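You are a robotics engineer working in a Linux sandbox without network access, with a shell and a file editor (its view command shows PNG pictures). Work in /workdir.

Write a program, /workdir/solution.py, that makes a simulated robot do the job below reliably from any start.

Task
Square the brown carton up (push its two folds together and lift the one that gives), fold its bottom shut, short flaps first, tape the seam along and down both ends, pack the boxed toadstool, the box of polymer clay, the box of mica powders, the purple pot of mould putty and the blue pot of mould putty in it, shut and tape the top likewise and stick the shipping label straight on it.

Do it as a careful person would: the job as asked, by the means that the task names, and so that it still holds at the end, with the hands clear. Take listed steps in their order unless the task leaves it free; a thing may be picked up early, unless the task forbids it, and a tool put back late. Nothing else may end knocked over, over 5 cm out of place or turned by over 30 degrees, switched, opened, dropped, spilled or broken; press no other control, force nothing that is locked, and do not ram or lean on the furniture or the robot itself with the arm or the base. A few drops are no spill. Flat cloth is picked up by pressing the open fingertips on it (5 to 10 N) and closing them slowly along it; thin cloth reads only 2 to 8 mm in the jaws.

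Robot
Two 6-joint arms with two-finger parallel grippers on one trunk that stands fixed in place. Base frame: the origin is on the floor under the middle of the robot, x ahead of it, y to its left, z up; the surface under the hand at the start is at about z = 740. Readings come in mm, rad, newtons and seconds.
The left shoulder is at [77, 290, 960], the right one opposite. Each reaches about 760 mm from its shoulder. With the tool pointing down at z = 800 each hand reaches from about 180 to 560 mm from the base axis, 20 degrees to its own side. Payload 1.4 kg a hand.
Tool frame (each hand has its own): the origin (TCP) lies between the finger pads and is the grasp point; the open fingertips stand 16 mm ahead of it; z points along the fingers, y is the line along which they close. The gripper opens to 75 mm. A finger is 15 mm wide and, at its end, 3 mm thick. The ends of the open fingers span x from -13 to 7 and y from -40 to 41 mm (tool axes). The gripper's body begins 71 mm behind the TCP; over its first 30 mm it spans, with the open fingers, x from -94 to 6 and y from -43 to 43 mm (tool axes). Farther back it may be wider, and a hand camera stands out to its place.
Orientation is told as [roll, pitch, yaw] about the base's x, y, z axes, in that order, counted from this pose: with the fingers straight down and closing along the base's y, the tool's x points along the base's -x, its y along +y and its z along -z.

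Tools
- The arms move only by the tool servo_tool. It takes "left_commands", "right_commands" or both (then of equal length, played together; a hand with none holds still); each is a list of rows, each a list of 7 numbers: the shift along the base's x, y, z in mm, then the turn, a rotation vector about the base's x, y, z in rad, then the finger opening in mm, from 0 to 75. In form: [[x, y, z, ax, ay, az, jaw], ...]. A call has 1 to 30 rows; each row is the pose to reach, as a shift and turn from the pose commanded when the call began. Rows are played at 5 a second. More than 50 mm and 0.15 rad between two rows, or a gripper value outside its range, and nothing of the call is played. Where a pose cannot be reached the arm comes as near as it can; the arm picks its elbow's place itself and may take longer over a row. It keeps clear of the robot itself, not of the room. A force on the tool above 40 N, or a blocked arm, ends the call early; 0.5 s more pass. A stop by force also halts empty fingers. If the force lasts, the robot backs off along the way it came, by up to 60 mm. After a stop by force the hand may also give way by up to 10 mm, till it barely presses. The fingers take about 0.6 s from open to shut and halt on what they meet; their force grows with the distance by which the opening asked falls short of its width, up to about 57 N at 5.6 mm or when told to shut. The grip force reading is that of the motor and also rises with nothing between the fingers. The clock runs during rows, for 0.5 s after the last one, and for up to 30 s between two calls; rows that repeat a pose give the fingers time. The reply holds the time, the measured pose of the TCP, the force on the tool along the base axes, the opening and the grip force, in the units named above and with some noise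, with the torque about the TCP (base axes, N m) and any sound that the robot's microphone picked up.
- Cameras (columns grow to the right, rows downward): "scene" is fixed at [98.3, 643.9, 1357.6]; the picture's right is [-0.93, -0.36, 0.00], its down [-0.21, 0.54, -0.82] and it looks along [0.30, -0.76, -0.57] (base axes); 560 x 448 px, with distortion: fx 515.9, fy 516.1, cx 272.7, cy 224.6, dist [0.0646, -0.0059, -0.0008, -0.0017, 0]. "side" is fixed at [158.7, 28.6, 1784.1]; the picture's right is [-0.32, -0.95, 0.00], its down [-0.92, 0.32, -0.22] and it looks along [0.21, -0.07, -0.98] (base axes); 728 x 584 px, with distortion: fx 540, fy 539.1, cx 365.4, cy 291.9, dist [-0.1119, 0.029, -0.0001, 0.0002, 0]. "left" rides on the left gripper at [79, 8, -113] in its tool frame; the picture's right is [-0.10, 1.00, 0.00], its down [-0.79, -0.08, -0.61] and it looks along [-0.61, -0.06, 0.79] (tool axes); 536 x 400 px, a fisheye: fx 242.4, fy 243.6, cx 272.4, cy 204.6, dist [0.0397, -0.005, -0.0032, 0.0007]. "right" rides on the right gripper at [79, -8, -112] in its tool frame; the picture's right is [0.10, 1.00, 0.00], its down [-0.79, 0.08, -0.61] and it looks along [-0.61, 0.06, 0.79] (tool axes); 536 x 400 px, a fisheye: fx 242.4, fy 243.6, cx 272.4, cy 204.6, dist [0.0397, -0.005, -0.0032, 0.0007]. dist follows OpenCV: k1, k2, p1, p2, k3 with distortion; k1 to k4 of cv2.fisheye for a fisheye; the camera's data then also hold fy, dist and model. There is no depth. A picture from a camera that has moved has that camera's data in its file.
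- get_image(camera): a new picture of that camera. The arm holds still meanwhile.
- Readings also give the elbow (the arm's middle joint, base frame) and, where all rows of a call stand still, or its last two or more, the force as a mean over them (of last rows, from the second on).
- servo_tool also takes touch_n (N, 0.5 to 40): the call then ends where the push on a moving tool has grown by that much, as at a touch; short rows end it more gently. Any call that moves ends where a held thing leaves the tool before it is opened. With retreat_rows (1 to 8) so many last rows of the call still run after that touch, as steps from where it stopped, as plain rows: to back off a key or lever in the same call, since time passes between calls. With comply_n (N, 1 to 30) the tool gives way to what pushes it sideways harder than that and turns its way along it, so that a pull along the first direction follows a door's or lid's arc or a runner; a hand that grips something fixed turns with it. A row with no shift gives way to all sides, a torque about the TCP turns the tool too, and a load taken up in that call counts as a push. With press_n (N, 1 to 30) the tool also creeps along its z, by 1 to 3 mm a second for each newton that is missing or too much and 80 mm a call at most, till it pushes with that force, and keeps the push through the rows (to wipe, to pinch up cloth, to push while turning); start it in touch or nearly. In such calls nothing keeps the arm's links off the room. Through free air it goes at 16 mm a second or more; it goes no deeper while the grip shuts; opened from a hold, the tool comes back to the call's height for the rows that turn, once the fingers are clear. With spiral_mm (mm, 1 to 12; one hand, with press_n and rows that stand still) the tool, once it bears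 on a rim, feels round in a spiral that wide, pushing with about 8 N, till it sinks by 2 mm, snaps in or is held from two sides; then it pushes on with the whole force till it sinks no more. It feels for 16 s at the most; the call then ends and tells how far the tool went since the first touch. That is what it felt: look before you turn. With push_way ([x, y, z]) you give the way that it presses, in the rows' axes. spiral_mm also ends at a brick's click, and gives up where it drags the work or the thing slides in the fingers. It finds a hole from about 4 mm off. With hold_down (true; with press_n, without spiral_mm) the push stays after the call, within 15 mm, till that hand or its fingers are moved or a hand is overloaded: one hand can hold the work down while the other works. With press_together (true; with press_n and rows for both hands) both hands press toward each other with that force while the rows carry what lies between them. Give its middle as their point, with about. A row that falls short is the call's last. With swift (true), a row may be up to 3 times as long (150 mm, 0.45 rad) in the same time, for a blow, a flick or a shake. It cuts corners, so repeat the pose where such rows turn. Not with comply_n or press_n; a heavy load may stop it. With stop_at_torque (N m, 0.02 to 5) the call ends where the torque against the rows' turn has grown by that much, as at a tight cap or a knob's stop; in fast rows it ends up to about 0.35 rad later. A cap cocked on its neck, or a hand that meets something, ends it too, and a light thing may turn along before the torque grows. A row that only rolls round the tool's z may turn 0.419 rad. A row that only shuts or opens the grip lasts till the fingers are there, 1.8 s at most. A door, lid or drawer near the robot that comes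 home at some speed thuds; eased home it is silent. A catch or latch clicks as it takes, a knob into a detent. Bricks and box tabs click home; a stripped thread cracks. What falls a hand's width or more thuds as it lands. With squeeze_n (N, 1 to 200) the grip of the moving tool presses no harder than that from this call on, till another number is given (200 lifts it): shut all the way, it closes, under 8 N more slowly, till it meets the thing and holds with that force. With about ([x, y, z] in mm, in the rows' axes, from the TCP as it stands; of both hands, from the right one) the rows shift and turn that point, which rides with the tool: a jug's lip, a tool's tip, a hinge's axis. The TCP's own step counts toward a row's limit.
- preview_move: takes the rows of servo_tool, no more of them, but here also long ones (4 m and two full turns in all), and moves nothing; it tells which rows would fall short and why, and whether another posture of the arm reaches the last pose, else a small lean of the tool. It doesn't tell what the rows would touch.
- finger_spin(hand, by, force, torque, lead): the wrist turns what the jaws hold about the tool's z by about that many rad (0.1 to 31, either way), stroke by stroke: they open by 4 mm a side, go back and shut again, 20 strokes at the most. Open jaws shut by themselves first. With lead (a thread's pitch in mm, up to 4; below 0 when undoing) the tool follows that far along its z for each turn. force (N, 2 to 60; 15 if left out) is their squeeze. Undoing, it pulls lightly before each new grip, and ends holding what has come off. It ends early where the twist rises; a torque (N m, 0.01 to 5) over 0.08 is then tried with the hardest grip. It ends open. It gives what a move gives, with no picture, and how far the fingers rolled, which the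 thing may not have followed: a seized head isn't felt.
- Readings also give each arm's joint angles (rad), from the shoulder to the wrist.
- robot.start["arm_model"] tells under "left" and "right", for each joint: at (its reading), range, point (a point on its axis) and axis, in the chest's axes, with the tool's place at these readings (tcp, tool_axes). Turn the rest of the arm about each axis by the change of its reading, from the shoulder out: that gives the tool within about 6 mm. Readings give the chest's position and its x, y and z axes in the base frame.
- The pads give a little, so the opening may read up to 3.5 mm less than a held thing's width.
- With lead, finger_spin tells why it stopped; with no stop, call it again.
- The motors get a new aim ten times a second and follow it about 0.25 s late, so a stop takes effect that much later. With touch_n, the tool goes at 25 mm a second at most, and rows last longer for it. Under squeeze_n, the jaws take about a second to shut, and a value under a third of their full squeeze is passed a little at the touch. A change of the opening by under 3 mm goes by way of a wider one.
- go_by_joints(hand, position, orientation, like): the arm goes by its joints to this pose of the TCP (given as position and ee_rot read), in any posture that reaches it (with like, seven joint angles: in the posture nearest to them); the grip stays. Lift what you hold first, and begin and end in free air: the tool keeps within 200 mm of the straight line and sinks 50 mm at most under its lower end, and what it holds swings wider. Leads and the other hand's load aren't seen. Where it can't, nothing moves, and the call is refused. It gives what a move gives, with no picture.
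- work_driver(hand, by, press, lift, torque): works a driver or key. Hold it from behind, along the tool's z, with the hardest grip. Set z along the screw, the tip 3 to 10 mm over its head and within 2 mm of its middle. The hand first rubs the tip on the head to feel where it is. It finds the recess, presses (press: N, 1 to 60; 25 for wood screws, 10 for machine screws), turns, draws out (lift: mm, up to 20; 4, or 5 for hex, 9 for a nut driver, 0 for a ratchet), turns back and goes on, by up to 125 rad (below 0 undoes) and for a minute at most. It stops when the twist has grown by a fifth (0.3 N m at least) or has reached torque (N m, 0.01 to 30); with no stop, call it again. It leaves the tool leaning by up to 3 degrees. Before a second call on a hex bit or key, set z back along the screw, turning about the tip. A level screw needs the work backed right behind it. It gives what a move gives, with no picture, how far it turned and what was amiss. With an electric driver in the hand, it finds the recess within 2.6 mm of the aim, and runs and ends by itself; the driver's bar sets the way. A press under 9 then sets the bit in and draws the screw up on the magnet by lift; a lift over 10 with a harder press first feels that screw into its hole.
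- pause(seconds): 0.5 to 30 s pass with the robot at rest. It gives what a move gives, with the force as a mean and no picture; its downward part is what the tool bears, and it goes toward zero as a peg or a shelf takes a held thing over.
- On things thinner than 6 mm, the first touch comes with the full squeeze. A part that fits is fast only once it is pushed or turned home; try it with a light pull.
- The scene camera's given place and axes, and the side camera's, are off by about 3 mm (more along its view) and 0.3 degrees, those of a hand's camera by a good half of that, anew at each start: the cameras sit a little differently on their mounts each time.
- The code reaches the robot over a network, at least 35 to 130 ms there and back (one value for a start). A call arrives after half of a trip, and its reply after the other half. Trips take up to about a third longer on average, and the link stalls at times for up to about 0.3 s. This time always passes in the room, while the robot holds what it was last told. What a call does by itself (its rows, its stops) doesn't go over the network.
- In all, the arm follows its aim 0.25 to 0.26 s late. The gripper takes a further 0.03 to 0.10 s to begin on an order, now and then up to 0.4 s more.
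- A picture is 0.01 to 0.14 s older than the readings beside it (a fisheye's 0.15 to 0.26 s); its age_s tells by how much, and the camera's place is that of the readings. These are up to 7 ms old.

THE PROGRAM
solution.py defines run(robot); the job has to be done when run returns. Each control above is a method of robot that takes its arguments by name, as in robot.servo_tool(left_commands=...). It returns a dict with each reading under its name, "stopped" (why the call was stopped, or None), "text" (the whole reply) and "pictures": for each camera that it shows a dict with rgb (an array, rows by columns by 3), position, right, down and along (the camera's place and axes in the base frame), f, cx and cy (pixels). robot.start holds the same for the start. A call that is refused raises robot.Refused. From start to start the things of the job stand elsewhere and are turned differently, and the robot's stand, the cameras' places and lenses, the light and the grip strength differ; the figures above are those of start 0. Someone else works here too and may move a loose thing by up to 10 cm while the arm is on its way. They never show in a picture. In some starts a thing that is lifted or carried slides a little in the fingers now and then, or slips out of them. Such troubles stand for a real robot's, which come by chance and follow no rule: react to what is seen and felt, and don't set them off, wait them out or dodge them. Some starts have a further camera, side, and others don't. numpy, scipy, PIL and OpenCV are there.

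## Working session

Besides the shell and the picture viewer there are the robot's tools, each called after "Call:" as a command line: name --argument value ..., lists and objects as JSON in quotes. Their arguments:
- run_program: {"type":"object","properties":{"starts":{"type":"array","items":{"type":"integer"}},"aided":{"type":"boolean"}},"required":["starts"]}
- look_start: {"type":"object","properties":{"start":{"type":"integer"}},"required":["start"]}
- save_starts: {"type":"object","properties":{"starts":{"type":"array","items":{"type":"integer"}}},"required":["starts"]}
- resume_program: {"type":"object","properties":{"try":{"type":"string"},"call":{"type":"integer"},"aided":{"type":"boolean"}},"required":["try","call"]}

Start 0 reads:
time: 0.0
left_position: [309.5, 121.9, 956.2]
left_ee_rot: [-0.009, -0.001, -0.003]
left_contact_force: [1.2, 0.6, 0.3]
left_ft_torque: [-0.05, -0.01, 0.0]
left_grip_width: 75.0
left_grip_force: 0.0
left_joint angles: [0.543, 0.271, 0.0, 1.613, 1.255, 1.564, 0.538]
left_elbow: [137.1, 253.1, 1213.8]
right_position: [339.2, -200.5, 955.6]
right_ee_rot: [0.009, 0.0, 0.0]
right_contact_force: [0.1, -0.4, 0.3]
right_ft_torque: [-0.03, 0.03, -0.02]
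right_grip_width: 75.0
right_grip_force: 0.0
right_joint angles: [0.295, 0.251, 0.0, 1.637, 1.25, 1.562, 0.295]
right_elbow: [142.0, -274.9, 1215.9]
chest position: [-0.0, -0.0, 960.1]
chest axes: [[1.0, 0.0, 0.0], [0.0, 1.0, 0.0], [0.0, 0.0, 1.0]]
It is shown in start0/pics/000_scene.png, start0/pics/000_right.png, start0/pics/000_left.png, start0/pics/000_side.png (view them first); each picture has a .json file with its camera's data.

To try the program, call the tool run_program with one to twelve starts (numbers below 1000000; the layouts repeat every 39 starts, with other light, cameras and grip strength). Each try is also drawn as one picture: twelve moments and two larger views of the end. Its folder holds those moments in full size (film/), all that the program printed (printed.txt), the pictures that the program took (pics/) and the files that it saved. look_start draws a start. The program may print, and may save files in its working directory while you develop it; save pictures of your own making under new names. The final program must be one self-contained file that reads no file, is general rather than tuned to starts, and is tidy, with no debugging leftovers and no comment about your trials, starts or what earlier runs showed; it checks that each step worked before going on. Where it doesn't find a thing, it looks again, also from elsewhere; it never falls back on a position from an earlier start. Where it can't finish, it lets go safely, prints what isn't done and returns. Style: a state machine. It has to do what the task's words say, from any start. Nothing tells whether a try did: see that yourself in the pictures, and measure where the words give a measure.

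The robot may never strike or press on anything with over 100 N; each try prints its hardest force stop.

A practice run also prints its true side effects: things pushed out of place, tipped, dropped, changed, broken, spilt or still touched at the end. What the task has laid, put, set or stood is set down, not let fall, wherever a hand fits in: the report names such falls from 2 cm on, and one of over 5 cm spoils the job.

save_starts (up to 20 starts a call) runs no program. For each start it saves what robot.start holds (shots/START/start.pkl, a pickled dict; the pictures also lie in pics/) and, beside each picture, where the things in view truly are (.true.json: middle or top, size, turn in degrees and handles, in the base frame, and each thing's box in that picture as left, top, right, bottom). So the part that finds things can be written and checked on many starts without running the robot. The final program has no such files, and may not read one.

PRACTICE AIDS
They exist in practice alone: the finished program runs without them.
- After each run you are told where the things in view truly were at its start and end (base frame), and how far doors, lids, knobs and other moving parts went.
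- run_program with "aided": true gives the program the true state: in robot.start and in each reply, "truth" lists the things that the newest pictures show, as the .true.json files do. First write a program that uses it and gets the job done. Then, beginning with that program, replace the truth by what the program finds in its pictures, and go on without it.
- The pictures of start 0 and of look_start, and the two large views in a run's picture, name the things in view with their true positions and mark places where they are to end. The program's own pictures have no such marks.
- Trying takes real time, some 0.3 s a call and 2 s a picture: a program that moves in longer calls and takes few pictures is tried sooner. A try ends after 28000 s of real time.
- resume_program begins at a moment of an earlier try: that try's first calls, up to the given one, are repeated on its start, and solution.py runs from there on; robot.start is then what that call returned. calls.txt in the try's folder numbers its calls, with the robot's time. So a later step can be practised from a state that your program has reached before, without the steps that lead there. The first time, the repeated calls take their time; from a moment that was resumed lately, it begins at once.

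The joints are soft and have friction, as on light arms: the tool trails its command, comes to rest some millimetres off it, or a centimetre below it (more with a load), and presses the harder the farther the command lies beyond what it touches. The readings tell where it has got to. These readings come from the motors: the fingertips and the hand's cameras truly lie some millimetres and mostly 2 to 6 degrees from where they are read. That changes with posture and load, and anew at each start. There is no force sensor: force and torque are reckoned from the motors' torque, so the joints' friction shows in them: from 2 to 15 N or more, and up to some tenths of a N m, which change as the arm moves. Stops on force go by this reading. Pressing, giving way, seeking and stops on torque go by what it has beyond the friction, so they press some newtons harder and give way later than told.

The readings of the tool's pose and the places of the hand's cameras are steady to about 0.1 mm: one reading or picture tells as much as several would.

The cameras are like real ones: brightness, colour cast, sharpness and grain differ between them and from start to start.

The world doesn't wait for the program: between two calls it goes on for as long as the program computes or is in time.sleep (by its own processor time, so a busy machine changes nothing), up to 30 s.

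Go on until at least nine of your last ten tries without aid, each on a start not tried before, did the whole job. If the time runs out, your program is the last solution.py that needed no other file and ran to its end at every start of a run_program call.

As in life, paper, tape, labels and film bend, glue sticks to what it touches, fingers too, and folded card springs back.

```bash
cd /workdir; ls -laR . | head -50; nproc; free -g; python3 -V; for f in start0/pics/*.json; do echo $f; cat $f; echo; done
```

```text
.:
total 16
drwxr-xr-x  4 agent agent 4096 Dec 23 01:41 .
drwxr-xr-x 22 root  root  4096 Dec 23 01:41 ..
drwxr-xr-x  2 agent agent 4096 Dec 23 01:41 pics
drwxr-xr-x  3 agent agent 4096 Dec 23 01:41 start0

./pics:
total 8
drwxr-xr-x 2 agent agent 4096 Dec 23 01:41 .
drwxr-xr-x 4 agent agent 4096 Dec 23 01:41 ..

./start0:
total 12
drwxr-xr-x 3 agent agent 4096 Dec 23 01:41 .
drwxr-xr-x 4 agent agent 4096 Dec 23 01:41 ..
drwxr-xr-x 2 agent agent 4096 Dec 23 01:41 pics

./start0/pics:
total 1592
drwxr-xr-x 2 agent agent   4096 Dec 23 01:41 .
drwxr-xr-x 3 agent agent   4096 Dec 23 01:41 ..
-rw-r--r-- 1 agent agent    273 Jan  1  1970 000_left.json
-rw-r--r-- 1 agent agent 348959 Jan  1  1970 000_left.png
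-rw-r--r-- 1 agent agent    273 Jan  1  1970 000_right.json
-rw-r--r-- 1 agent agent 286977 Jan  1  1970 000_right.png
-rw-r--r-- 1 agent agent    274 Jan  1  1970 000_scene.json
-rw-r--r-- 1 agent agent 374642 Jan  1  1970 000_scene.png
-rw-r--r-- 1 agent agent    271 Jan  1  1970 000_side.json
-rw-r--r-- 1 agent agent 583009 Jan  1  1970 000_side.png
2
               total        used        free      shared  buff/cache   available
Mem:               3           0           3           0           0           3
Swap:              0           0           0
Python 3.13.15
start0/pics/000_left.json
{"position": [229.8, 131.2, 1068.2], "right": [0.1015, 0.9948, -0.0092], "down": [0.786, -0.0746, 0.6137], "along": [0.6098, -0.0696, -0.7895], "f": 242.4, "cx": 272.4, "cy": 204.6, "fy": 243.6, "dist": [0.0397, -0.005, -0.0032, 0.0007], "model": "fisheye", "age_s": 0.188}
start0/pics/000_right.json
{"position": [258.9, -209.6, 1067.2], "right": [-0.0983, 0.9951, 0.0081], "down": [0.7865, 0.0726, 0.6133], "along": [0.6097, 0.0667, -0.7899], "f": 242.4, "cx": 272.4, "cy": 204.6, "fy": 243.6, "dist": [0.0397, -0.005, -0.0032, 0.0007], "model": "fisheye", "age_s": 0.213}
start0/pics/000_scene.json
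{"position": [98.3, 643.9, 1357.6], "right": [-0.9322, -0.362, 0.0], "down": [-0.2081, 0.5359, -0.8183], "along": [0.2962, -0.7628, -0.5749], "f": 515.9, "cx": 272.7, "cy": 224.6, "fy": 516.1, "dist": [0.0646, -0.0059, -0.0008, -0.0017, 0], "model": "radial", "age_s": 0.02}
start0/pics/000_side.json
{"position": [158.7, 28.6, 1784.1], "right": [-0.3244, -0.9459, 0.0], "down": [-0.923, 0.3165, -0.2189], "along": [0.207, -0.071, -0.9758], "f": 540.0, "cx": 365.4, "cy": 291.9, "fy": 539.1, "dist": [-0.1119, 0.029, -0.0001, 0.0002, 0], "model": "radial", "age_s": 0.028}
```

View /workdir/start0/pics/000_scene.png

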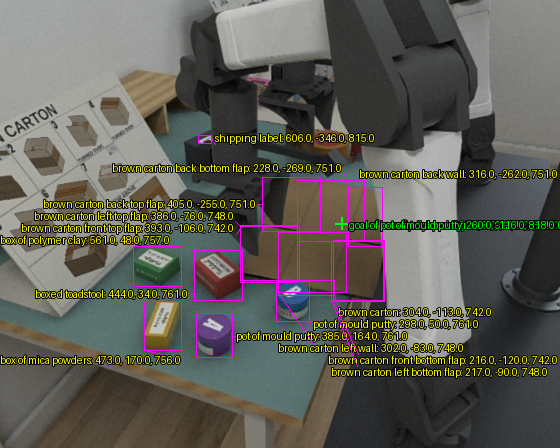

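View /workdir/start0/pics/000_side.png

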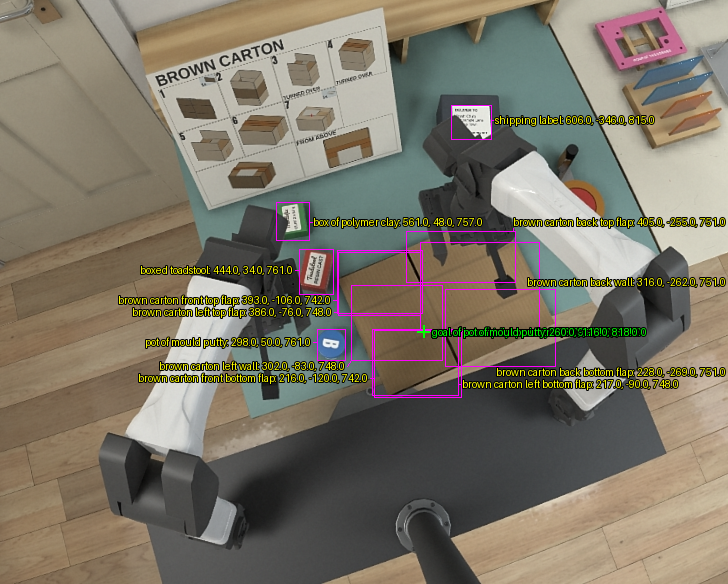

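View /workdir/start0/pics/000_left.png

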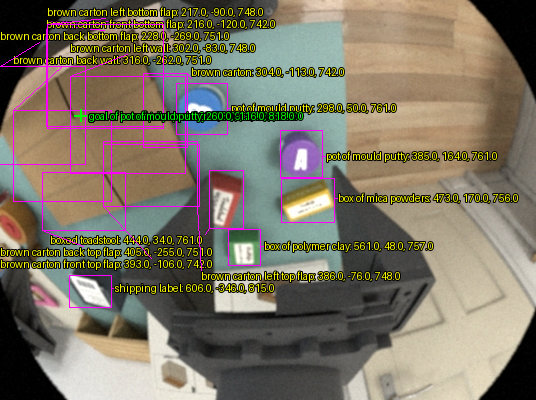

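View /workdir/start0/pics/000_right.png

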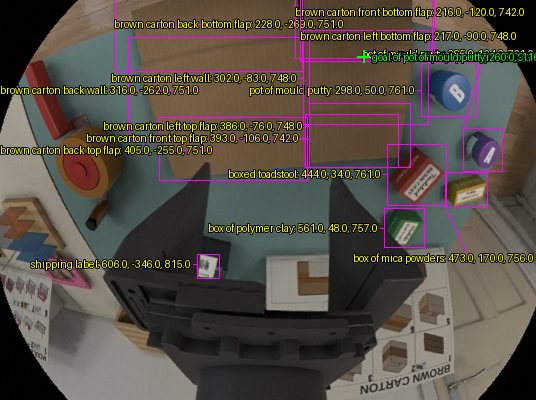

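Call:
save_starts --starts '[0,1,2,3,4,5,6,7,8,9,10,11,12,13,14,15,16,17,18,19]'

```text
shots/0: start.pkl, pics/000_scene.true.json, pics/000_right.true.json, pics/000_left.true.json, pics/000_side.true.json
shots/1: start.pkl, pics/000_scene.true.json, pics/000_right.true.json, pics/000_left.true.json, pics/000_side.true.json
shots/2: start.pkl, pics/000_scene.true.json, pics/000_right.true.json, pics/000_left.true.json, pics/000_side.true.json
shots/3: start.pkl, pics/000_scene.true.json, pics/000_right.true.json, pics/000_left.true.json, pics/000_side.true.json
shots/4: start.pkl, pics/000_scene.true.json, pics/000_right.true.json, pics/000_left.true.json, pics/000_side.true.json
shots/5: start.pkl, pics/000_scene.true.json, pics/000_right.true.json, pics/000_left.true.json, pics/000_side.true.json
shots/6: start.pkl, pics/000_scene.true.json, pics/000_right.true.json, pics/000_left.true.json, pics/000_side.true.json
shots/7: start.pkl, pics/000_scene.true.json, pics/000_right.true.json, pics/000_left.true.json, pics/000_side.true.json
shots/8: start.pkl, pics/000_scene.true.json, pics/000_right.true.json, pics/000_left.true.json, pics/000_side.true.json
shots/9: start.pkl, pics/000_scene.true.json, pics/000_right.true.json, pics/000_left.true.json, pics/000_side.true.json
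shots/10: start.pkl, pics/000_scene.true.json, pics/000_right.true.json, pics/000_left.true.json, pics/000_side.true.json
shots/11: start.pkl, pics/000_scene.true.json, pics/000_right.true.json, pics/000_left.true.json, pics/000_side.true.json
shots/12: start.pkl, pics/000_scene.true.json, pics/000_right.true.json, pics/000_left.true.json, pics/000_side.true.json
shots/13: start.pkl, pics/000_scene.true.json, pics/000_right.true.json, pics/000_left.true.json, pics/000_side.true.json
shots/14: start.pkl, pics/000_scene.true.json, pics/000_right.true.json, pics/000_left.true.json, pics/000_side.true.json
shots/15: start.pkl, pics/000_scene.true.json, pics/000_right.true.json, pics/000_left.true.json, pics/000_side.true.json
shots/16: start.pkl, pics/000_scene.true.json, pics/000_right.true.json, pics/000_left.true.json, pics/000_side.true.json
shots/17: start.pkl, pics/000_scene.true.json, pics/000_right.true.json, pics/000_left.true.json, pics/000_side.true.json
shots/18: start.pkl, pics/000_scene.true.json, pics/000_right.true.json, pics/000_left.true.json, pics/000_side.true.json
shots/19: start.pkl, pics/000_scene.true.json, pics/000_right.true.json, pics/000_left.true.json, pics/000_side.true.json
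```

```bash
cd /workdir; ls shots shots/0 shots/0/*; cat shots/0/pics/*side*.true.json
```

```text
shots/0/start.pkl

shots:
0
1
10
11
12
13
14
15
16
17
18
19
2
3
4
5
6
7
8
9

shots/0:
pics
start.pkl

shots/0/pics:
000_left.json
000_left.png
000_left.true.json
000_right.json
000_right.png
000_right.true.json
000_scene.json
000_scene.png
000_scene.true.json
000_side.json
000_side.png
000_side.true.json
{"time_s": 0.0, "things": [{"name": "brown carton", "centre": [304.0, -113.0, 742.0], "size": [210.0, 101.0, 4.0], "yaw": -85.0, "tilt": 0, "foot_top_z": [740.0, 743.0]}, {"name": "boxed toadstool", "centre": [444.0, 34.0, 761.0], "size": [72.0, 52.0, 42.0], "yaw": -29.0, "tilt": 0, "foot_top_z": [740.0, 782.0], "box": [299, 249, 333, 294]}, {"name": "brown carton inside", "top": [260.0, -116.0, 818.0], "size": [198.0, 138.0], "yaw": -85.0}, {"name": "box of polymer clay", "centre": [561.0, 48.0, 757.0], "size": [62.0, 54.0, 34.0], "yaw": -9.0, "tilt": 0, "foot_top_z": [740.0, 774.0], "box": [276, 202, 309, 240]}, {"name": "box of mica powders", "centre": [473.0, 170.0, 756.0], "size": [76.0, 36.0, 32.0], "yaw": 106.0, "tilt": 0, "foot_top_z": [740.0, 772.0]}, {"name": "pot of mould putty", "centre": [385.0, 164.0, 761.0], "size": [54.0, 54.0, 42.0], "yaw": 79.0, "tilt": 0, "foot_top_z": [740.0, 782.0]}, {"name": "pot of mould putty", "centre": [298.0, 50.0, 761.0], "size": [54.0, 54.0, 42.0], "yaw": 152.0, "tilt": 0, "foot_top_z": [740.0, 782.0], "box": [317, 329, 345, 360]}, {"name": "shipping label", "centre": [606.0, -346.0, 815.0], "size": [76.0, 114.0, 0.0], "yaw": -109.0, "tilt": 0, "foot_top_z": [814.0, 816.0], "box": [451, 105, 491, 139]}, {"name": "brown carton back wall", "centre": [316.0, -262.0, 751.0], "moves": "turns", "axis": [-1.0, -0.08, 0.0], "pivot": [325.0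, -367.0, 749.0], "now": 178.0, "shut_open": [90.0, 0.0], "box": [420, 242, 539, 331]}, {"name": "brown carton back top flap", "centre": [405.0, -255.0, 751.0], "handles": [[434.0, -253.0, 751.0]], "moves": "turns", "axis": [-0.08, 1.0, 0.0], "pivot": [367.0, -258.0, 751.0], "now": 0.0, "shut_open": [90.0, 0.0], "box": [406, 231, 515, 282]}, {"name": "brown carton front top flap", "centre": [393.0, -106.0, 742.0], "handles": [[422.0, -103.0, 742.0]], "moves": "turns", "axis": [0.08, -1.0, 0.0], "pivot": [355.0, -109.0, 742.0], "now": 0.0, "shut_open": [90.0, 0.0], "box": [337, 250, 422, 313]}, {"name": "brown carton left wall", "centre": [302.0, -83.0, 748.0], "moves": "turns", "axis": [-1.0, -0.08, 0.0], "pivot": [308.0, -158.0, 749.0], "now": 2.0, "shut_open": [90.0, 0.0], "box": [351, 285, 442, 360]}, {"name": "brown carton back bottom flap", "centre": [228.0, -269.0, 751.0], "handles": [[201.0, -306.0, 751.0]], "moves": "turns", "axis": [0.08, -1.0, 0.0], "pivot": [266.0, -266.0, 751.0], "now": 0.0, "shut_open": [90.0, 0.0], "box": [445, 289, 555, 366]}, {"name": "brown carton left top flap", "centre": [386.0, -76.0, 748.0], "handles": [[416.0, -74.0, 748.0]], "moves": "turns", "axis": [-0.08, 1.0, -0.03], "pivot": [348.0, -79.0, 748.0], "now": 0.0, "shut_open": [90.0, 0.0], "box": [338, 252, 420, 315]}, {"name": "brown carton front bottom flap", "centre": [216.0, -120.0, 742.0], "handles": [[183.0, -88.0, 742.0]], "moves": "turns", "axis": [-0.08, 1.0, 0.0], "pivot": [254.0, -117.0, 742.0], "now": 0.0, "shut_open": [90.0, 0.0], "box": [374, 330, 461, 397]}, {"name": "brown carton left bottom flap", "centre": [217.0, -90.0, 748.0], "handles": [[189.0, -116.0, 749.0]], "moves": "turns", "axis": [0.08, -1.0, 0.03], "pivot": [255.0, -87.0, 748.0], "now": 0.0, "shut_open":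 [90.0, 0.0], "box": [372, 329, 458, 395]}]}
```

```bash
cd /workdir; cat > lib0.py <<'E'
import json,glob,pickle,numpy as np
def truth(s):
    out={}
    for f in sorted(glob.glob(f'shots/{s}/pics/*.true.json')):
        for t in json.load(open(f))['things']:
            k=(t['name'],tuple(t.get('centre',t.get('top'))))
            out[k]={a:b for a,b in t.items() if a!='box'}
    return [out[k] for k in sorted(out)]
E
python3 -c "
from lib0 import *
for t in truth(0): print(t)
d=pickle.load(open('shots/0/start.pkl','rb'))
for k,v in d.items():
    if k!='pictures': print(k,':',v)
print({k:{a:(b if a!='rgb' else b.shape) for a,b in v.items()} for k,v in d['pictures'].items()})
for s in range(20):
    print(s)
    for t in truth(s):
        if 'moves' not in t: print('   ',t['name'],t.get('centre',t.get('top')),t.get('size'),t.get('yaw'))
"
```

```text
{'name': 'box of mica powders', 'centre': [473.0, 170.0, 756.0], 'size': [76.0, 36.0, 32.0], 'yaw': 106.0, 'tilt': 0, 'foot_top_z': [740.0, 772.0]}
{'name': 'box of polymer clay', 'centre': [561.0, 48.0, 757.0], 'size': [62.0, 54.0, 34.0], 'yaw': -9.0, 'tilt': 0, 'foot_top_z': [740.0, 774.0]}
{'name': 'boxed toadstool', 'centre': [444.0, 34.0, 761.0], 'size': [72.0, 52.0, 42.0], 'yaw': -29.0, 'tilt': 0, 'foot_top_z': [740.0, 782.0]}
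{'name': 'brown carton', 'centre': [304.0, -113.0, 742.0], 'size': [210.0, 101.0, 4.0], 'yaw': -85.0, 'tilt': 0, 'foot_top_z': [740.0, 743.0]}
{'name': 'brown carton back bottom flap', 'centre': [228.0, -269.0, 751.0], 'handles': [[201.0, -306.0, 751.0]], 'moves': 'turns', 'axis': [0.08, -1.0, 0.0], 'pivot': [266.0, -266.0, 751.0], 'now': 0.0, 'shut_open': [90.0, 0.0]}
{'name': 'brown carton back top flap', 'centre': [405.0, -255.0, 751.0], 'handles': [[434.0, -253.0, 751.0]], 'moves': 'turns', 'axis': [-0.08, 1.0, 0.0], 'pivot': [367.0, -258.0, 751.0], 'now': 0.0, 'shut_open': [90.0, 0.0]}
{'name': 'brown carton back wall', 'centre': [316.0, -262.0, 751.0], 'moves': 'turns', 'axis': [-1.0, -0.08, 0.0], 'pivot': [325.0, -367.0, 749.0], 'now': 178.0, 'shut_open': [90.0, 0.0]}
{'name': 'brown carton front bottom flap', 'centre': [216.0, -120.0, 742.0], 'handles': [[183.0, -88.0, 742.0]], 'moves': 'turns', 'axis': [-0.08, 1.0, 0.0], 'pivot': [254.0, -117.0, 742.0], 'now': 0.0, 'shut_open': [90.0, 0.0]}
{'name': 'brown carton front top flap', 'centre': [393.0, -106.0, 742.0], 'handles': [[422.0, -103.0, 742.0]], 'moves': 'turns', 'axis': [0.08, -1.0, 0.0], 'pivot': [355.0, -109.0, 742.0], 'now': 0.0, 'shut_open': [90.0, 0.0]}
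{'name': 'brown carton inside', 'top': [260.0, -116.0, 818.0], 'size': [198.0, 138.0], 'yaw': -85.0}
{'name': 'brown carton left bottom flap', 'centre': [217.0, -90.0, 748.0], 'handles': [[189.0, -116.0, 749.0]], 'moves': 'turns', 'axis': [0.08, -1.0, 0.03], 'pivot': [255.0, -87.0, 748.0], 'now': 0.0, 'shut_open': [90.0, 0.0]}
{'name': 'brown carton left top flap', 'centre': [386.0, -76.0, 748.0], 'handles': [[416.0, -74.0, 748.0]], 'moves': 'turns', 'axis': [-0.08, 1.0, -0.03], 'pivot': [348.0, -79.0, 748.0], 'now': 0.0, 'shut_open': [90.0, 0.0]}
{'name': 'brown carton left wall', 'centre': [302.0, -83.0, 748.0], 'moves': 'turns', 'axis': [-1.0, -0.08, 0.0], 'pivot': [308.0, -158.0, 749.0], 'now': 2.0, 'shut_open': [90.0, 0.0]}
{'name': 'pot of mould putty', 'centre': [298.0, 50.0, 761.0], 'size': [54.0, 54.0, 42.0], 'yaw': 152.0, 'tilt': 0, 'foot_top_z': [740.0, 782.0]}
{'name': 'pot of mould putty', 'centre': [385.0, 164.0, 761.0], 'size': [54.0, 54.0, 42.0], 'yaw': 79.0, 'tilt': 0, 'foot_top_z': [740.0, 782.0]}
{'name': 'shipping label', 'centre': [606.0, -346.0, 815.0], 'size': [76.0, 114.0, 0.0], 'yaw': -109.0, 'tilt': 0, 'foot_top_z': [814.0, 816.0]}
stopped : None
text : time: 0.0
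left_position: [309.5, 121.9, 956.2]
left_ee_rot: [-0.009, -0.001, -0.003]
left_contact_force: [1.2, 0.6, 0.3]
left_ft_torque: [-0.05, -0.01, 0.0]
left_grip_width: 75.0
left_grip_force: 0.0
left_joint angles: [0.543, 0.271, 0.0, 1.613, 1.255, 1.564, 0.538]
left_elbow: [137.1, 253.1, 1213.8]
right_position: [339.2, -200.5, 955.6]
right_ee_rot: [0.009, 0.0, 0.0]
right_contact_force: [0.1, -0.4, 0.3]
right_ft_torque: [-0.03, 0.03, -0.02]
right_grip_width: 75.0
right_grip_force: 0.0
right_joint angles: [0.295, 0.251, 0.0, 1.637, 1.25, 1.562, 0.295]
right_elbow: [142.0, -274.9, 1215.9]
chest position: [-0.0, -0.0, 960.1]
chest axes: [[1.0, 0.0, 0.0], [0.0, 1.0, 0.0], [0.0, 0.0, 1.0]]
time : 0.0
left_position : [309.5, 121.9, 956.2]
left_ee_rot : [-0.009, -0.001, -0.003]
left_contact_force : [1.2, 0.6, 0.3]
left_ft_torque : [-0.05, -0.01, 0.0]
left_grip_width : 75.0
left_grip_force : 0.0
left_joint angles : [0.543, 0.271, 0.0, 1.613, 1.255, 1.564, 0.538]
left_elbow : [137.1, 253.1, 1213.8]
right_position : [339.2, -200.5, 955.6]
right_ee_rot : [0.009, 0.0, 0.0]
right_contact_force : [0.1, -0.4, 0.3]
right_ft_torque : [-0.03, 0.03, -0.02]
right_grip_width : 75.0
right_grip_force : 0.0
right_joint angles : [0.295, 0.251, 0.0, 1.637, 1.25, 1.562, 0.295]
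right_elbow : [142.0, -274.9, 1215.9]
chest position : [-0.0, -0.0, 960.1]
chest axes : [[1.0, 0.0, 0.0], [0.0, 1.0, 0.0], [0.0, 0.0, 1.0]]
arm_model : {'left': {'at': [0.54227, 0.27, 0.0, 1.61199, 1.25437, 1.56364, 0.53809], 'range': [[-2.58309, 3.01942], [-1.53589, 2.05949], [0.0, 0.0], [0.03491, 3.05433], [-1.53589, 1.53589], [0.03491, 3.10669], [-2.05949, 2.05949]], 'point': [[60.0, 300.0, -40.9], [77.1, 289.7, 0.0], [77.1, 289.7, 0.0], [137.4, 253.3, 254.4], [353.0, 123.5, 236.5], [387.1, 102.9, 162.8], [353.3, 123.0, 127.2]], 'axis': [[0.0, 0.0, -1.0], [0.5161, 0.8566, 0.0], [0.0, 0.0, 0.0], [0.5161, 0.8566, 0.0], [0.5161, 0.8566, 0.0], [0.8565, -0.516, 0.0053], [-0.0009, 0.0089, 1.0]], 'slides': [False, False, False, False, False, False, False], 'tcp': [309.5, 122.0, -3.8], 'tool_axes': [[-1.0, 0.0042, -0.0009], [0.0042, 1.0, -0.0089], [0.0009, -0.0089, -1.0]]}, 'right': {'at': [0.29444, 0.25203, 0.0, 1.63712, 1.24931, 1.56277, 0.29426], 'range': [[-2.58309, 3.01942], [-1.53589, 2.05949], [0.0, 0.0], [0.03491, 3.05433], [-1.53589, 1.53589], [0.03491, 3.10669], [-2.05949, 2.05949]], 'point': [[60.0, -300.0, -40.9], [79.1, -294.2, 0.0], [79.1, -294.2, 0.0], [142.1, -275.1, 255.7], [382.8, -202.1, 236.0], [420.8, -190.6, 162.1], [383.0, -201.8, 126.7]], 'axis': [[0.0, 0.0, 1.0], [-0.2902, 0.957, 0.0], [0.0, 0.0, 0.0], [-0.2902, 0.957, 0.0], [-0.2902, 0.957, 0.0], [-0.957, -0.2902, -0.0031], [0.0006, 0.0086, -1.0]], 'slides': [False, False, False, False, False, False, False], 'tcp': [339.1, -200.6, -4.4], 'tool_axes': [[-1.0, -0.0002, -0.0006], [-0.0002, 1.0, 0.0086], [0.0006, 0.0086, -1.0]]}}
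{'scene': {'position': array([  98.3,  643.9, 1357.6]), 'right': array([-0.9322, -0.362 ,  0.    ]), 'down': array([-0.2081,  0.5359, -0.8183]), 'along': array([ 0.2962, -0.7628, -0.5749]), 'f': 515.9, 'cx': 272.7, 'cy': 224.6, 'fy': 516.1, 'dist': array([ 0.0646, -0.0059, -0.0008, -0.0017,  0.    ]), 'model': 'radial', 'age_s': 0.02, 'rgb': (448, 560, 3)}, 'right': {'position': array([ 258.9, -209.6, 1067.2]), 'right': array([-0.0983,  0.9951,  0.0081]), 'down': array([0.7865, 0.0726, 0.6133]), 'along': array([ 0.6097,  0.0667, -0.7899]), 'f': 242.4, 'cx': 272.4, 'cy': 204.6, 'fy': 243.6, 'dist': array([ 0.0397, -0.005 , -0.0032,  0.0007]), 'model': 'fisheye', 'age_s': 0.213, 'rgb': (400, 536, 3)}, 'left': {'position': array([ 229.8,  131.2, 1068.2]), 'right': array([ 0.1015,  0.9948, -0.0092]), 'down': array([ 0.786 , -0.0746,  0.6137]), 'along': array([ 0.6098, -0.0696, -0.7895]), 'f': 242.4, 'cx': 272.4, 'cy': 204.6, 'fy': 243.6, 'dist': array([ 0.0397, -0.005 , -0.0032,  0.0007]), 'model': 'fisheye', 'age_s': 0.188, 'rgb': (400, 536, 3)}, 'side': {'position': array([ 158.7,   28.6, 1784.1]), 'right': array([-0.3244, -0.9459,  0.    ]), 'down': array([-0.923 ,  0.3165, -0.2189]), 'along': array([ 0.207 , -0.071 , -0.9758]), 'f': 540.0, 'cx': 365.4, 'cy': 291.9, 'fy': 539.1, 'dist': array([-1.119e-01,  2.900e-02, -1.000e-04,  2.000e-04,  0.000e+00]), 'model': 'radial', 'age_s': 0.028, 'rgb': (584, 728, 3)}}
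0
    box of mica powders [473.0, 170.0, 756.0] [76.0, 36.0, 32.0] 106.0
    box of polymer clay [561.0, 48.0, 757.0] [62.0, 54.0, 34.0] -9.0
    boxed toadstool [444.0, 34.0, 761.0] [72.0, 52.0, 42.0] -29.0
    brown carton [304.0, -113.0, 742.0] [210.0, 101.0, 4.0] -85.0
    brown carton inside [260.0, -116.0, 818.0] [198.0, 138.0] -85.0
    pot of mould putty [298.0, 50.0, 761.0] [54.0, 54.0, 42.0] 152.0
    pot of mould putty [385.0, 164.0, 761.0] [54.0, 54.0, 42.0] 79.0
    shipping label [606.0, -346.0, 815.0] [76.0, 114.0, 0.0] -109.0
1
    box of mica powders [638.0, 186.0, 756.0] [76.0, 36.0, 32.0] -100.0
    box of polymer clay [553.0, 222.0, 757.0] [62.0, 54.0, 34.0] -32.0
    boxed toadstool [611.0, 346.0, 761.0] [72.0, 52.0, 42.0] 155.0
    brown carton [505.0, 35.0, 742.0] [210.0, 101.0, 4.0] -90.0
    brown carton inside [460.0, 35.0, 818.0] [198.0, 138.0] -90.0
    pot of mould putty [417.0, 336.0, 761.0] [54.0, 54.0, 42.0] 16.0
    pot of mould putty [460.0, 227.0, 761.0] [54.0, 54.0, 42.0] 107.0
    red tape gun [469.0, -378.0, 769.0] [307.0, 125.0, 58.0] 6.0
    shipping label [675.0, -285.0, 815.0] [76.0, 114.0, 0.0] -90.0
2
    box of mica powders [658.0, 172.0, 756.0] [76.0, 36.0, 32.0] -167.0
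    box of polymer clay [551.0, 150.0, 757.0] [62.0, 54.0, 34.0] -157.0
    boxed toadstool [638.0, -21.0, 761.0] [72.0, 52.0, 42.0] -34.0
    brown carton [453.0, -98.0, 742.0] [210.0, 101.0, 4.0] -82.0
    brown carton inside [409.0, -104.0, 818.0] [198.0, 138.0] -82.0
    pot of mould putty [406.0, 258.0, 761.0] [54.0, 54.0, 42.0] -162.0
    pot of mould putty [450.0, 161.0, 761.0] [54.0, 54.0, 42.0] 159.0
    shipping label [788.0, -309.0, 815.0] [76.0, 114.0, 0.0] -59.0
3
    box of mica powders [521.0, 131.0, 756.0] [76.0, 36.0, 32.0] 147.0
    box of polymer clay [295.0, 237.0, 757.0] [62.0, 54.0, 34.0] 101.0
    boxed toadstool [372.0, 129.0, 761.0] [72.0, 52.0, 42.0] -9.0
    brown carton [454.0, -55.0, 742.0] [210.0, 101.0, 4.0] -109.0
    brown carton inside [411.0, -40.0, 818.0] [198.0, 138.0] -109.0
    pot of mould putty [392.0, 237.0, 761.0] [54.0, 54.0, 42.0] 87.0
    pot of mould putty [539.0, 247.0, 761.0] [54.0, 54.0, 42.0] -63.0
    shipping label [684.0, -383.0, 815.0] [76.0, 114.0, 0.0] -68.0
4
    box of mica powders [463.0, 114.0, 756.0] [76.0, 36.0, 32.0] 71.0
    box of polymer clay [382.0, 249.0, 757.0] [62.0, 54.0, 34.0] 69.0
    boxed toadstool [529.0, 244.0, 761.0] [72.0, 52.0, 42.0] -168.0
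    brown carton [399.0, -61.0, 742.0] [210.0, 101.0, 4.0] -98.0
    brown carton inside [355.0, -55.0, 818.0] [198.0, 138.0] -98.0
    pot of mould putty [278.0, 260.0, 761.0] [54.0, 54.0, 42.0] 25.0
    pot of mould putty [333.0, 157.0, 761.0] [54.0, 54.0, 42.0] 127.0
    red tape gun [374.0, -439.0, 769.0] [307.0, 125.0, 58.0] 13.0
    shipping label [615.0, -261.0, 815.0] [76.0, 114.0, 0.0] -69.0
5
    box of mica powders [536.0, 164.0, 756.0] [76.0, 36.0, 32.0] -78.0
    box of polymer clay [360.0, 264.0, 757.0] [62.0, 54.0, 34.0] 131.0
    boxed toadstool [385.0, 163.0, 761.0] [72.0, 52.0, 42.0] 111.0
    brown carton [444.0, -36.0, 742.0] [210.0, 101.0, 4.0] -78.0
    brown carton inside [400.0, -45.0, 818.0] [198.0, 138.0] -78.0
    pot of mould putty [272.0, 195.0, 761.0] [54.0, 54.0, 42.0] 169.0
    pot of mould putty [513.0, 282.0, 761.0] [54.0, 54.0, 42.0] 98.0
    shipping label [664.0, -318.0, 815.0] [76.0, 114.0, 0.0] -96.0
6
    box of mica powders [488.0, -4.0, 756.0] [76.0, 36.0, 32.0] 62.0
    box of polymer clay [399.0, 141.0, 757.0] [62.0, 54.0, 34.0] 68.0
    boxed toadstool [392.0, 20.0, 761.0] [72.0, 52.0, 42.0] 4.0
    brown carton [353.0, -194.0, 742.0] [210.0, 101.0, 4.0] -80.0
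    brown carton inside [309.0, -202.0, 818.0] [198.0, 138.0] -80.0
    pot of mould putty [269.0, 30.0, 761.0] [54.0, 54.0, 42.0] -147.0
    pot of mould putty [270.0, 128.0, 761.0] [54.0, 54.0, 42.0] 116.0
    shipping label [707.0, -439.0, 815.0] [76.0, 114.0, 0.0] -128.0
7
    box of mica powders [407.0, 156.0, 756.0] [76.0, 36.0, 32.0] 55.0
    box of polymer clay [367.0, 269.0, 757.0] [62.0, 54.0, 34.0] 67.0
    boxed toadstool [523.0, 25.0, 761.0] [72.0, 52.0, 42.0] 72.0
    brown carton [355.0, -15.0, 742.0] [210.0, 101.0, 4.0] -90.0
    brown carton inside [310.0, -15.0, 818.0] [198.0, 138.0] -90.0
    pot of mould putty [260.0, 268.0, 761.0] [54.0, 54.0, 42.0] 158.0
    pot of mould putty [458.0, 263.0, 761.0] [54.0, 54.0, 42.0] 165.0
    shipping label [525.0, -335.0, 815.0] [76.0, 114.0, 0.0] -90.0
8
    box of mica powders [575.0, 76.0, 756.0] [76.0, 36.0, 32.0] -100.0
    box of polymer clay [344.0, 150.0, 757.0] [62.0, 54.0, 34.0] 118.0
    boxed toadstool [540.0, 221.0, 761.0] [72.0, 52.0, 42.0] -120.0
    brown carton [401.0, -42.0, 742.0] [210.0, 101.0, 4.0] -70.0
    brown carton inside [359.0, -57.0, 818.0] [198.0, 138.0] -70.0
    pot of mould putty [299.0, 251.0, 761.0] [54.0, 54.0, 42.0] -52.0
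    pot of mould putty [436.0, 182.0, 761.0] [54.0, 54.0, 42.0] 30.0
    shipping label [705.0, -348.0, 815.0] [76.0, 114.0, 0.0] -92.0
9
    box of mica powders [514.0, 155.0, 756.0] [76.0, 36.0, 32.0] -89.0
    box of polymer clay [533.0, 253.0, 757.0] [62.0, 54.0, 34.0] 92.0
    boxed toadstool [448.0, 262.0, 761.0] [72.0, 52.0, 42.0] 85.0
    brown carton [383.0, -53.0, 742.0] [210.0, 101.0, 4.0] -87.0
    brown carton inside [339.0, -55.0, 818.0] [198.0, 138.0] -87.0
    pot of mould putty [294.0, 224.0, 761.0] [54.0, 54.0, 42.0] -162.0
    pot of mould putty [313.0, 126.0, 761.0] [54.0, 54.0, 42.0] 2.0
    shipping label [663.0, -245.0, 815.0] [76.0, 114.0, 0.0] -99.0
10
    box of mica powders [631.0, 55.0, 756.0] [76.0, 36.0, 32.0] 113.0
    box of polymer clay [451.0, 240.0, 757.0] [62.0, 54.0, 34.0] 36.0
    boxed toadstool [478.0, 121.0, 761.0] [72.0, 52.0, 42.0] -112.0
    brown carton inside [410.0, -65.0, 818.0] [198.0, 138.0] -90.0
    pot of mould putty [311.0, 111.0, 761.0] [54.0, 54.0, 42.0] -69.0
    pot of mould putty [314.0, 203.0, 761.0] [54.0, 54.0, 42.0] 28.0
    shipping label [625.0, -385.0, 815.0] [76.0, 114.0, 0.0] -90.0
11
    box of mica powders [568.0, 76.0, 756.0] [76.0, 36.0, 32.0] 156.0
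    box of polymer clay [515.0, 239.0, 757.0] [62.0, 54.0, 34.0] 12.0
    boxed toadstool [449.0, 125.0, 761.0] [72.0, 52.0, 42.0] -159.0
    brown carton [437.0, -100.0, 742.0] [210.0, 101.0, 4.0] -87.0
    brown carton inside [392.0, -103.0, 818.0] [198.0, 138.0] -87.0
    pot of mould putty [408.0, 239.0, 761.0] [54.0, 54.0, 42.0] 136.0
    pot of mould putty [617.0, 219.0, 761.0] [54.0, 54.0, 42.0] 30.0
    red tape gun [439.0, -498.0, 769.0] [307.0, 125.0, 58.0] 5.0
    shipping label [735.0, -402.0, 815.0] [76.0, 114.0, 0.0] -98.0
    short wall [595.0, -775.0, 785.0] [91.0, 5.0, 80.0] -90.0
    short wall [637.0, -775.0, 785.0] [91.0, 5.0, 80.0] -90.0
12
    box of mica powders [603.0, 194.0, 756.0] [76.0, 36.0, 32.0] 75.0
    box of polymer clay [404.0, 241.0, 757.0] [62.0, 54.0, 34.0] 113.0
    boxed toadstool [517.0, 166.0, 761.0] [72.0, 52.0, 42.0] 159.0
    brown carton [472.0, -22.0, 742.0] [210.0, 101.0, 4.0] -77.0
    brown carton inside [428.0, -32.0, 818.0] [198.0, 138.0] -77.0
    pot of mould putty [317.0, 232.0, 761.0] [54.0, 54.0, 42.0] -6.0
    pot of mould putty [348.0, 100.0, 761.0] [54.0, 54.0, 42.0] -169.0
    shipping label [670.0, -359.0, 815.0] [76.0, 114.0, 0.0] -123.0
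13
    box of mica powders [511.0, 277.0, 756.0] [76.0, 36.0, 32.0] -39.0
    box of polymer clay [652.0, 173.0, 757.0] [62.0, 54.0, 34.0] 32.0
    boxed toadstool [523.0, 158.0, 761.0] [72.0, 52.0, 42.0] 6.0
    brown carton inside [478.0, 1.0, 818.0] [198.0, 138.0] -104.0
    pot of mould putty [395.0, 355.0, 761.0] [54.0, 54.0, 42.0] -168.0
    pot of mould putty [412.0, 246.0, 761.0] [54.0, 54.0, 42.0] -110.0
    red tape gun [464.0, -333.0, 769.0] [307.0, 125.0, 58.0] 0.0
    shipping label [712.0, -186.0, 815.0] [76.0, 114.0, 0.0] -120.0
14
    box of mica powders [579.0, 257.0, 756.0] [76.0, 36.0, 32.0] 99.0
    box of polymer clay [455.0, 261.0, 757.0] [62.0, 54.0, 34.0] 91.0
    boxed toadstool [263.0, 243.0, 761.0] [72.0, 52.0, 42.0] -12.0
    brown carton [355.0, 7.0, 742.0] [210.0, 101.0, 4.0] -100.0
    brown carton inside [311.0, 15.0, 818.0] [198.0, 138.0] -100.0
    pot of mould putty [312.0, 335.0, 761.0] [54.0, 54.0, 42.0] -18.0
    pot of mould putty [366.0, 205.0, 761.0] [54.0, 54.0, 42.0] 160.0
    shipping label [692.0, -254.0, 815.0] [76.0, 114.0, 0.0] -108.0
15
    box of mica powders [607.0, 71.0, 756.0] [76.0, 36.0, 32.0] 46.0
    box of polymer clay [463.0, 128.0, 757.0] [62.0, 54.0, 34.0] -101.0
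    boxed toadstool [504.0, -7.0, 761.0] [72.0, 52.0, 42.0] 82.0
    brown carton [475.0, -181.0, 742.0] [210.0, 101.0, 4.0] -71.0
    brown carton inside [432.0, -196.0, 818.0] [198.0, 138.0] -71.0
    pot of mould putty [384.0, 81.0, 761.0] [54.0, 54.0, 42.0] 177.0
    pot of mould putty [398.0, -1.0, 761.0] [54.0, 54.0, 42.0] 172.0
    shipping label [703.0, -505.0, 815.0] [76.0, 114.0, 0.0] -114.0
16
    box of mica powders [415.0, 108.0, 756.0] [76.0, 36.0, 32.0] 176.0
    box of polymer clay [498.0, 245.0, 757.0] [62.0, 54.0, 34.0] -4.0
    boxed toadstool [557.0, 97.0, 761.0] [72.0, 52.0, 42.0] -43.0
    brown carton [436.0, -75.0, 742.0] [210.0, 101.0, 4.0] -93.0
    brown carton inside [392.0, -73.0, 818.0] [198.0, 138.0] -93.0
    pot of mould putty [270.0, 218.0, 761.0] [54.0, 54.0, 42.0] -101.0
    pot of mould putty [288.0, 105.0, 761.0] [54.0, 54.0, 42.0] -110.0
    shipping label [667.0, -318.0, 815.0] [76.0, 114.0, 0.0] -124.0
17
    box of mica powders [519.0, 118.0, 756.0] [76.0, 36.0, 32.0] -94.0
    box of polymer clay [433.0, 74.0, 757.0] [62.0, 54.0, 34.0] 176.0
    boxed toadstool [444.0, -9.0, 761.0] [72.0, 52.0, 42.0] 9.0
    brown carton [384.0, -173.0, 742.0] [210.0, 101.0, 4.0] -87.0
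    brown carton inside [340.0, -176.0, 818.0] [198.0, 138.0] -87.0
    pot of mould putty [275.0, 40.0, 761.0] [54.0, 54.0, 42.0] -77.0
    pot of mould putty [306.0, 150.0, 761.0] [54.0, 54.0, 42.0] 179.0
    shipping label [611.0, -432.0, 815.0] [76.0, 114.0, 0.0] -84.0
18
    box of mica powders [536.0, 231.0, 756.0] [76.0, 36.0, 32.0] -138.0
    box of polymer clay [550.0, 117.0, 757.0] [62.0, 54.0, 34.0] 12.0
    boxed toadstool [380.0, 75.0, 761.0] [72.0, 52.0, 42.0] -6.0
    brown carton [457.0, -107.0, 742.0] [210.0, 101.0, 4.0] -96.0
    brown carton inside [413.0, -102.0, 818.0] [198.0, 138.0] -96.0
    pot of mould putty [338.0, 157.0, 761.0] [54.0, 54.0, 42.0] 31.0
    pot of mould putty [372.0, 242.0, 761.0] [54.0, 54.0, 42.0] 82.0
    shipping label [642.0, -391.0, 815.0] [76.0, 114.0, 0.0] -88.0
19
    box of mica powders [649.0, 120.0, 756.0] [76.0, 36.0, 32.0] 1.0
    box of polymer clay [679.0, 49.0, 757.0] [62.0, 54.0, 34.0] -168.0
    boxed toadstool [510.0, 110.0, 761.0] [72.0, 52.0, 42.0] 0.0
    brown carton inside [460.0, -65.0, 818.0] [198.0, 138.0] -90.0
    pot of mould putty [358.0, 150.0, 761.0] [54.0, 54.0, 42.0] 6.0
    pot of mould putty [490.0, 217.0, 761.0] [54.0, 54.0, 42.0] -10.0
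    shipping label [675.0, -385.0, 815.0] [76.0, 114.0, 0.0] -90.0
```

```bash
cd /workdir; python3 -c "
from PIL import Image
im=Image.open('shots/0/pics/000_side.png'); im.resize((1456,1168),Image.LANCZOS).save('pics/a.png')
im.crop((130,0,420,220)).resize((1450,1100),Image.LANCZOS).save('pics/b.png')
"
```

```text
(no output)
```

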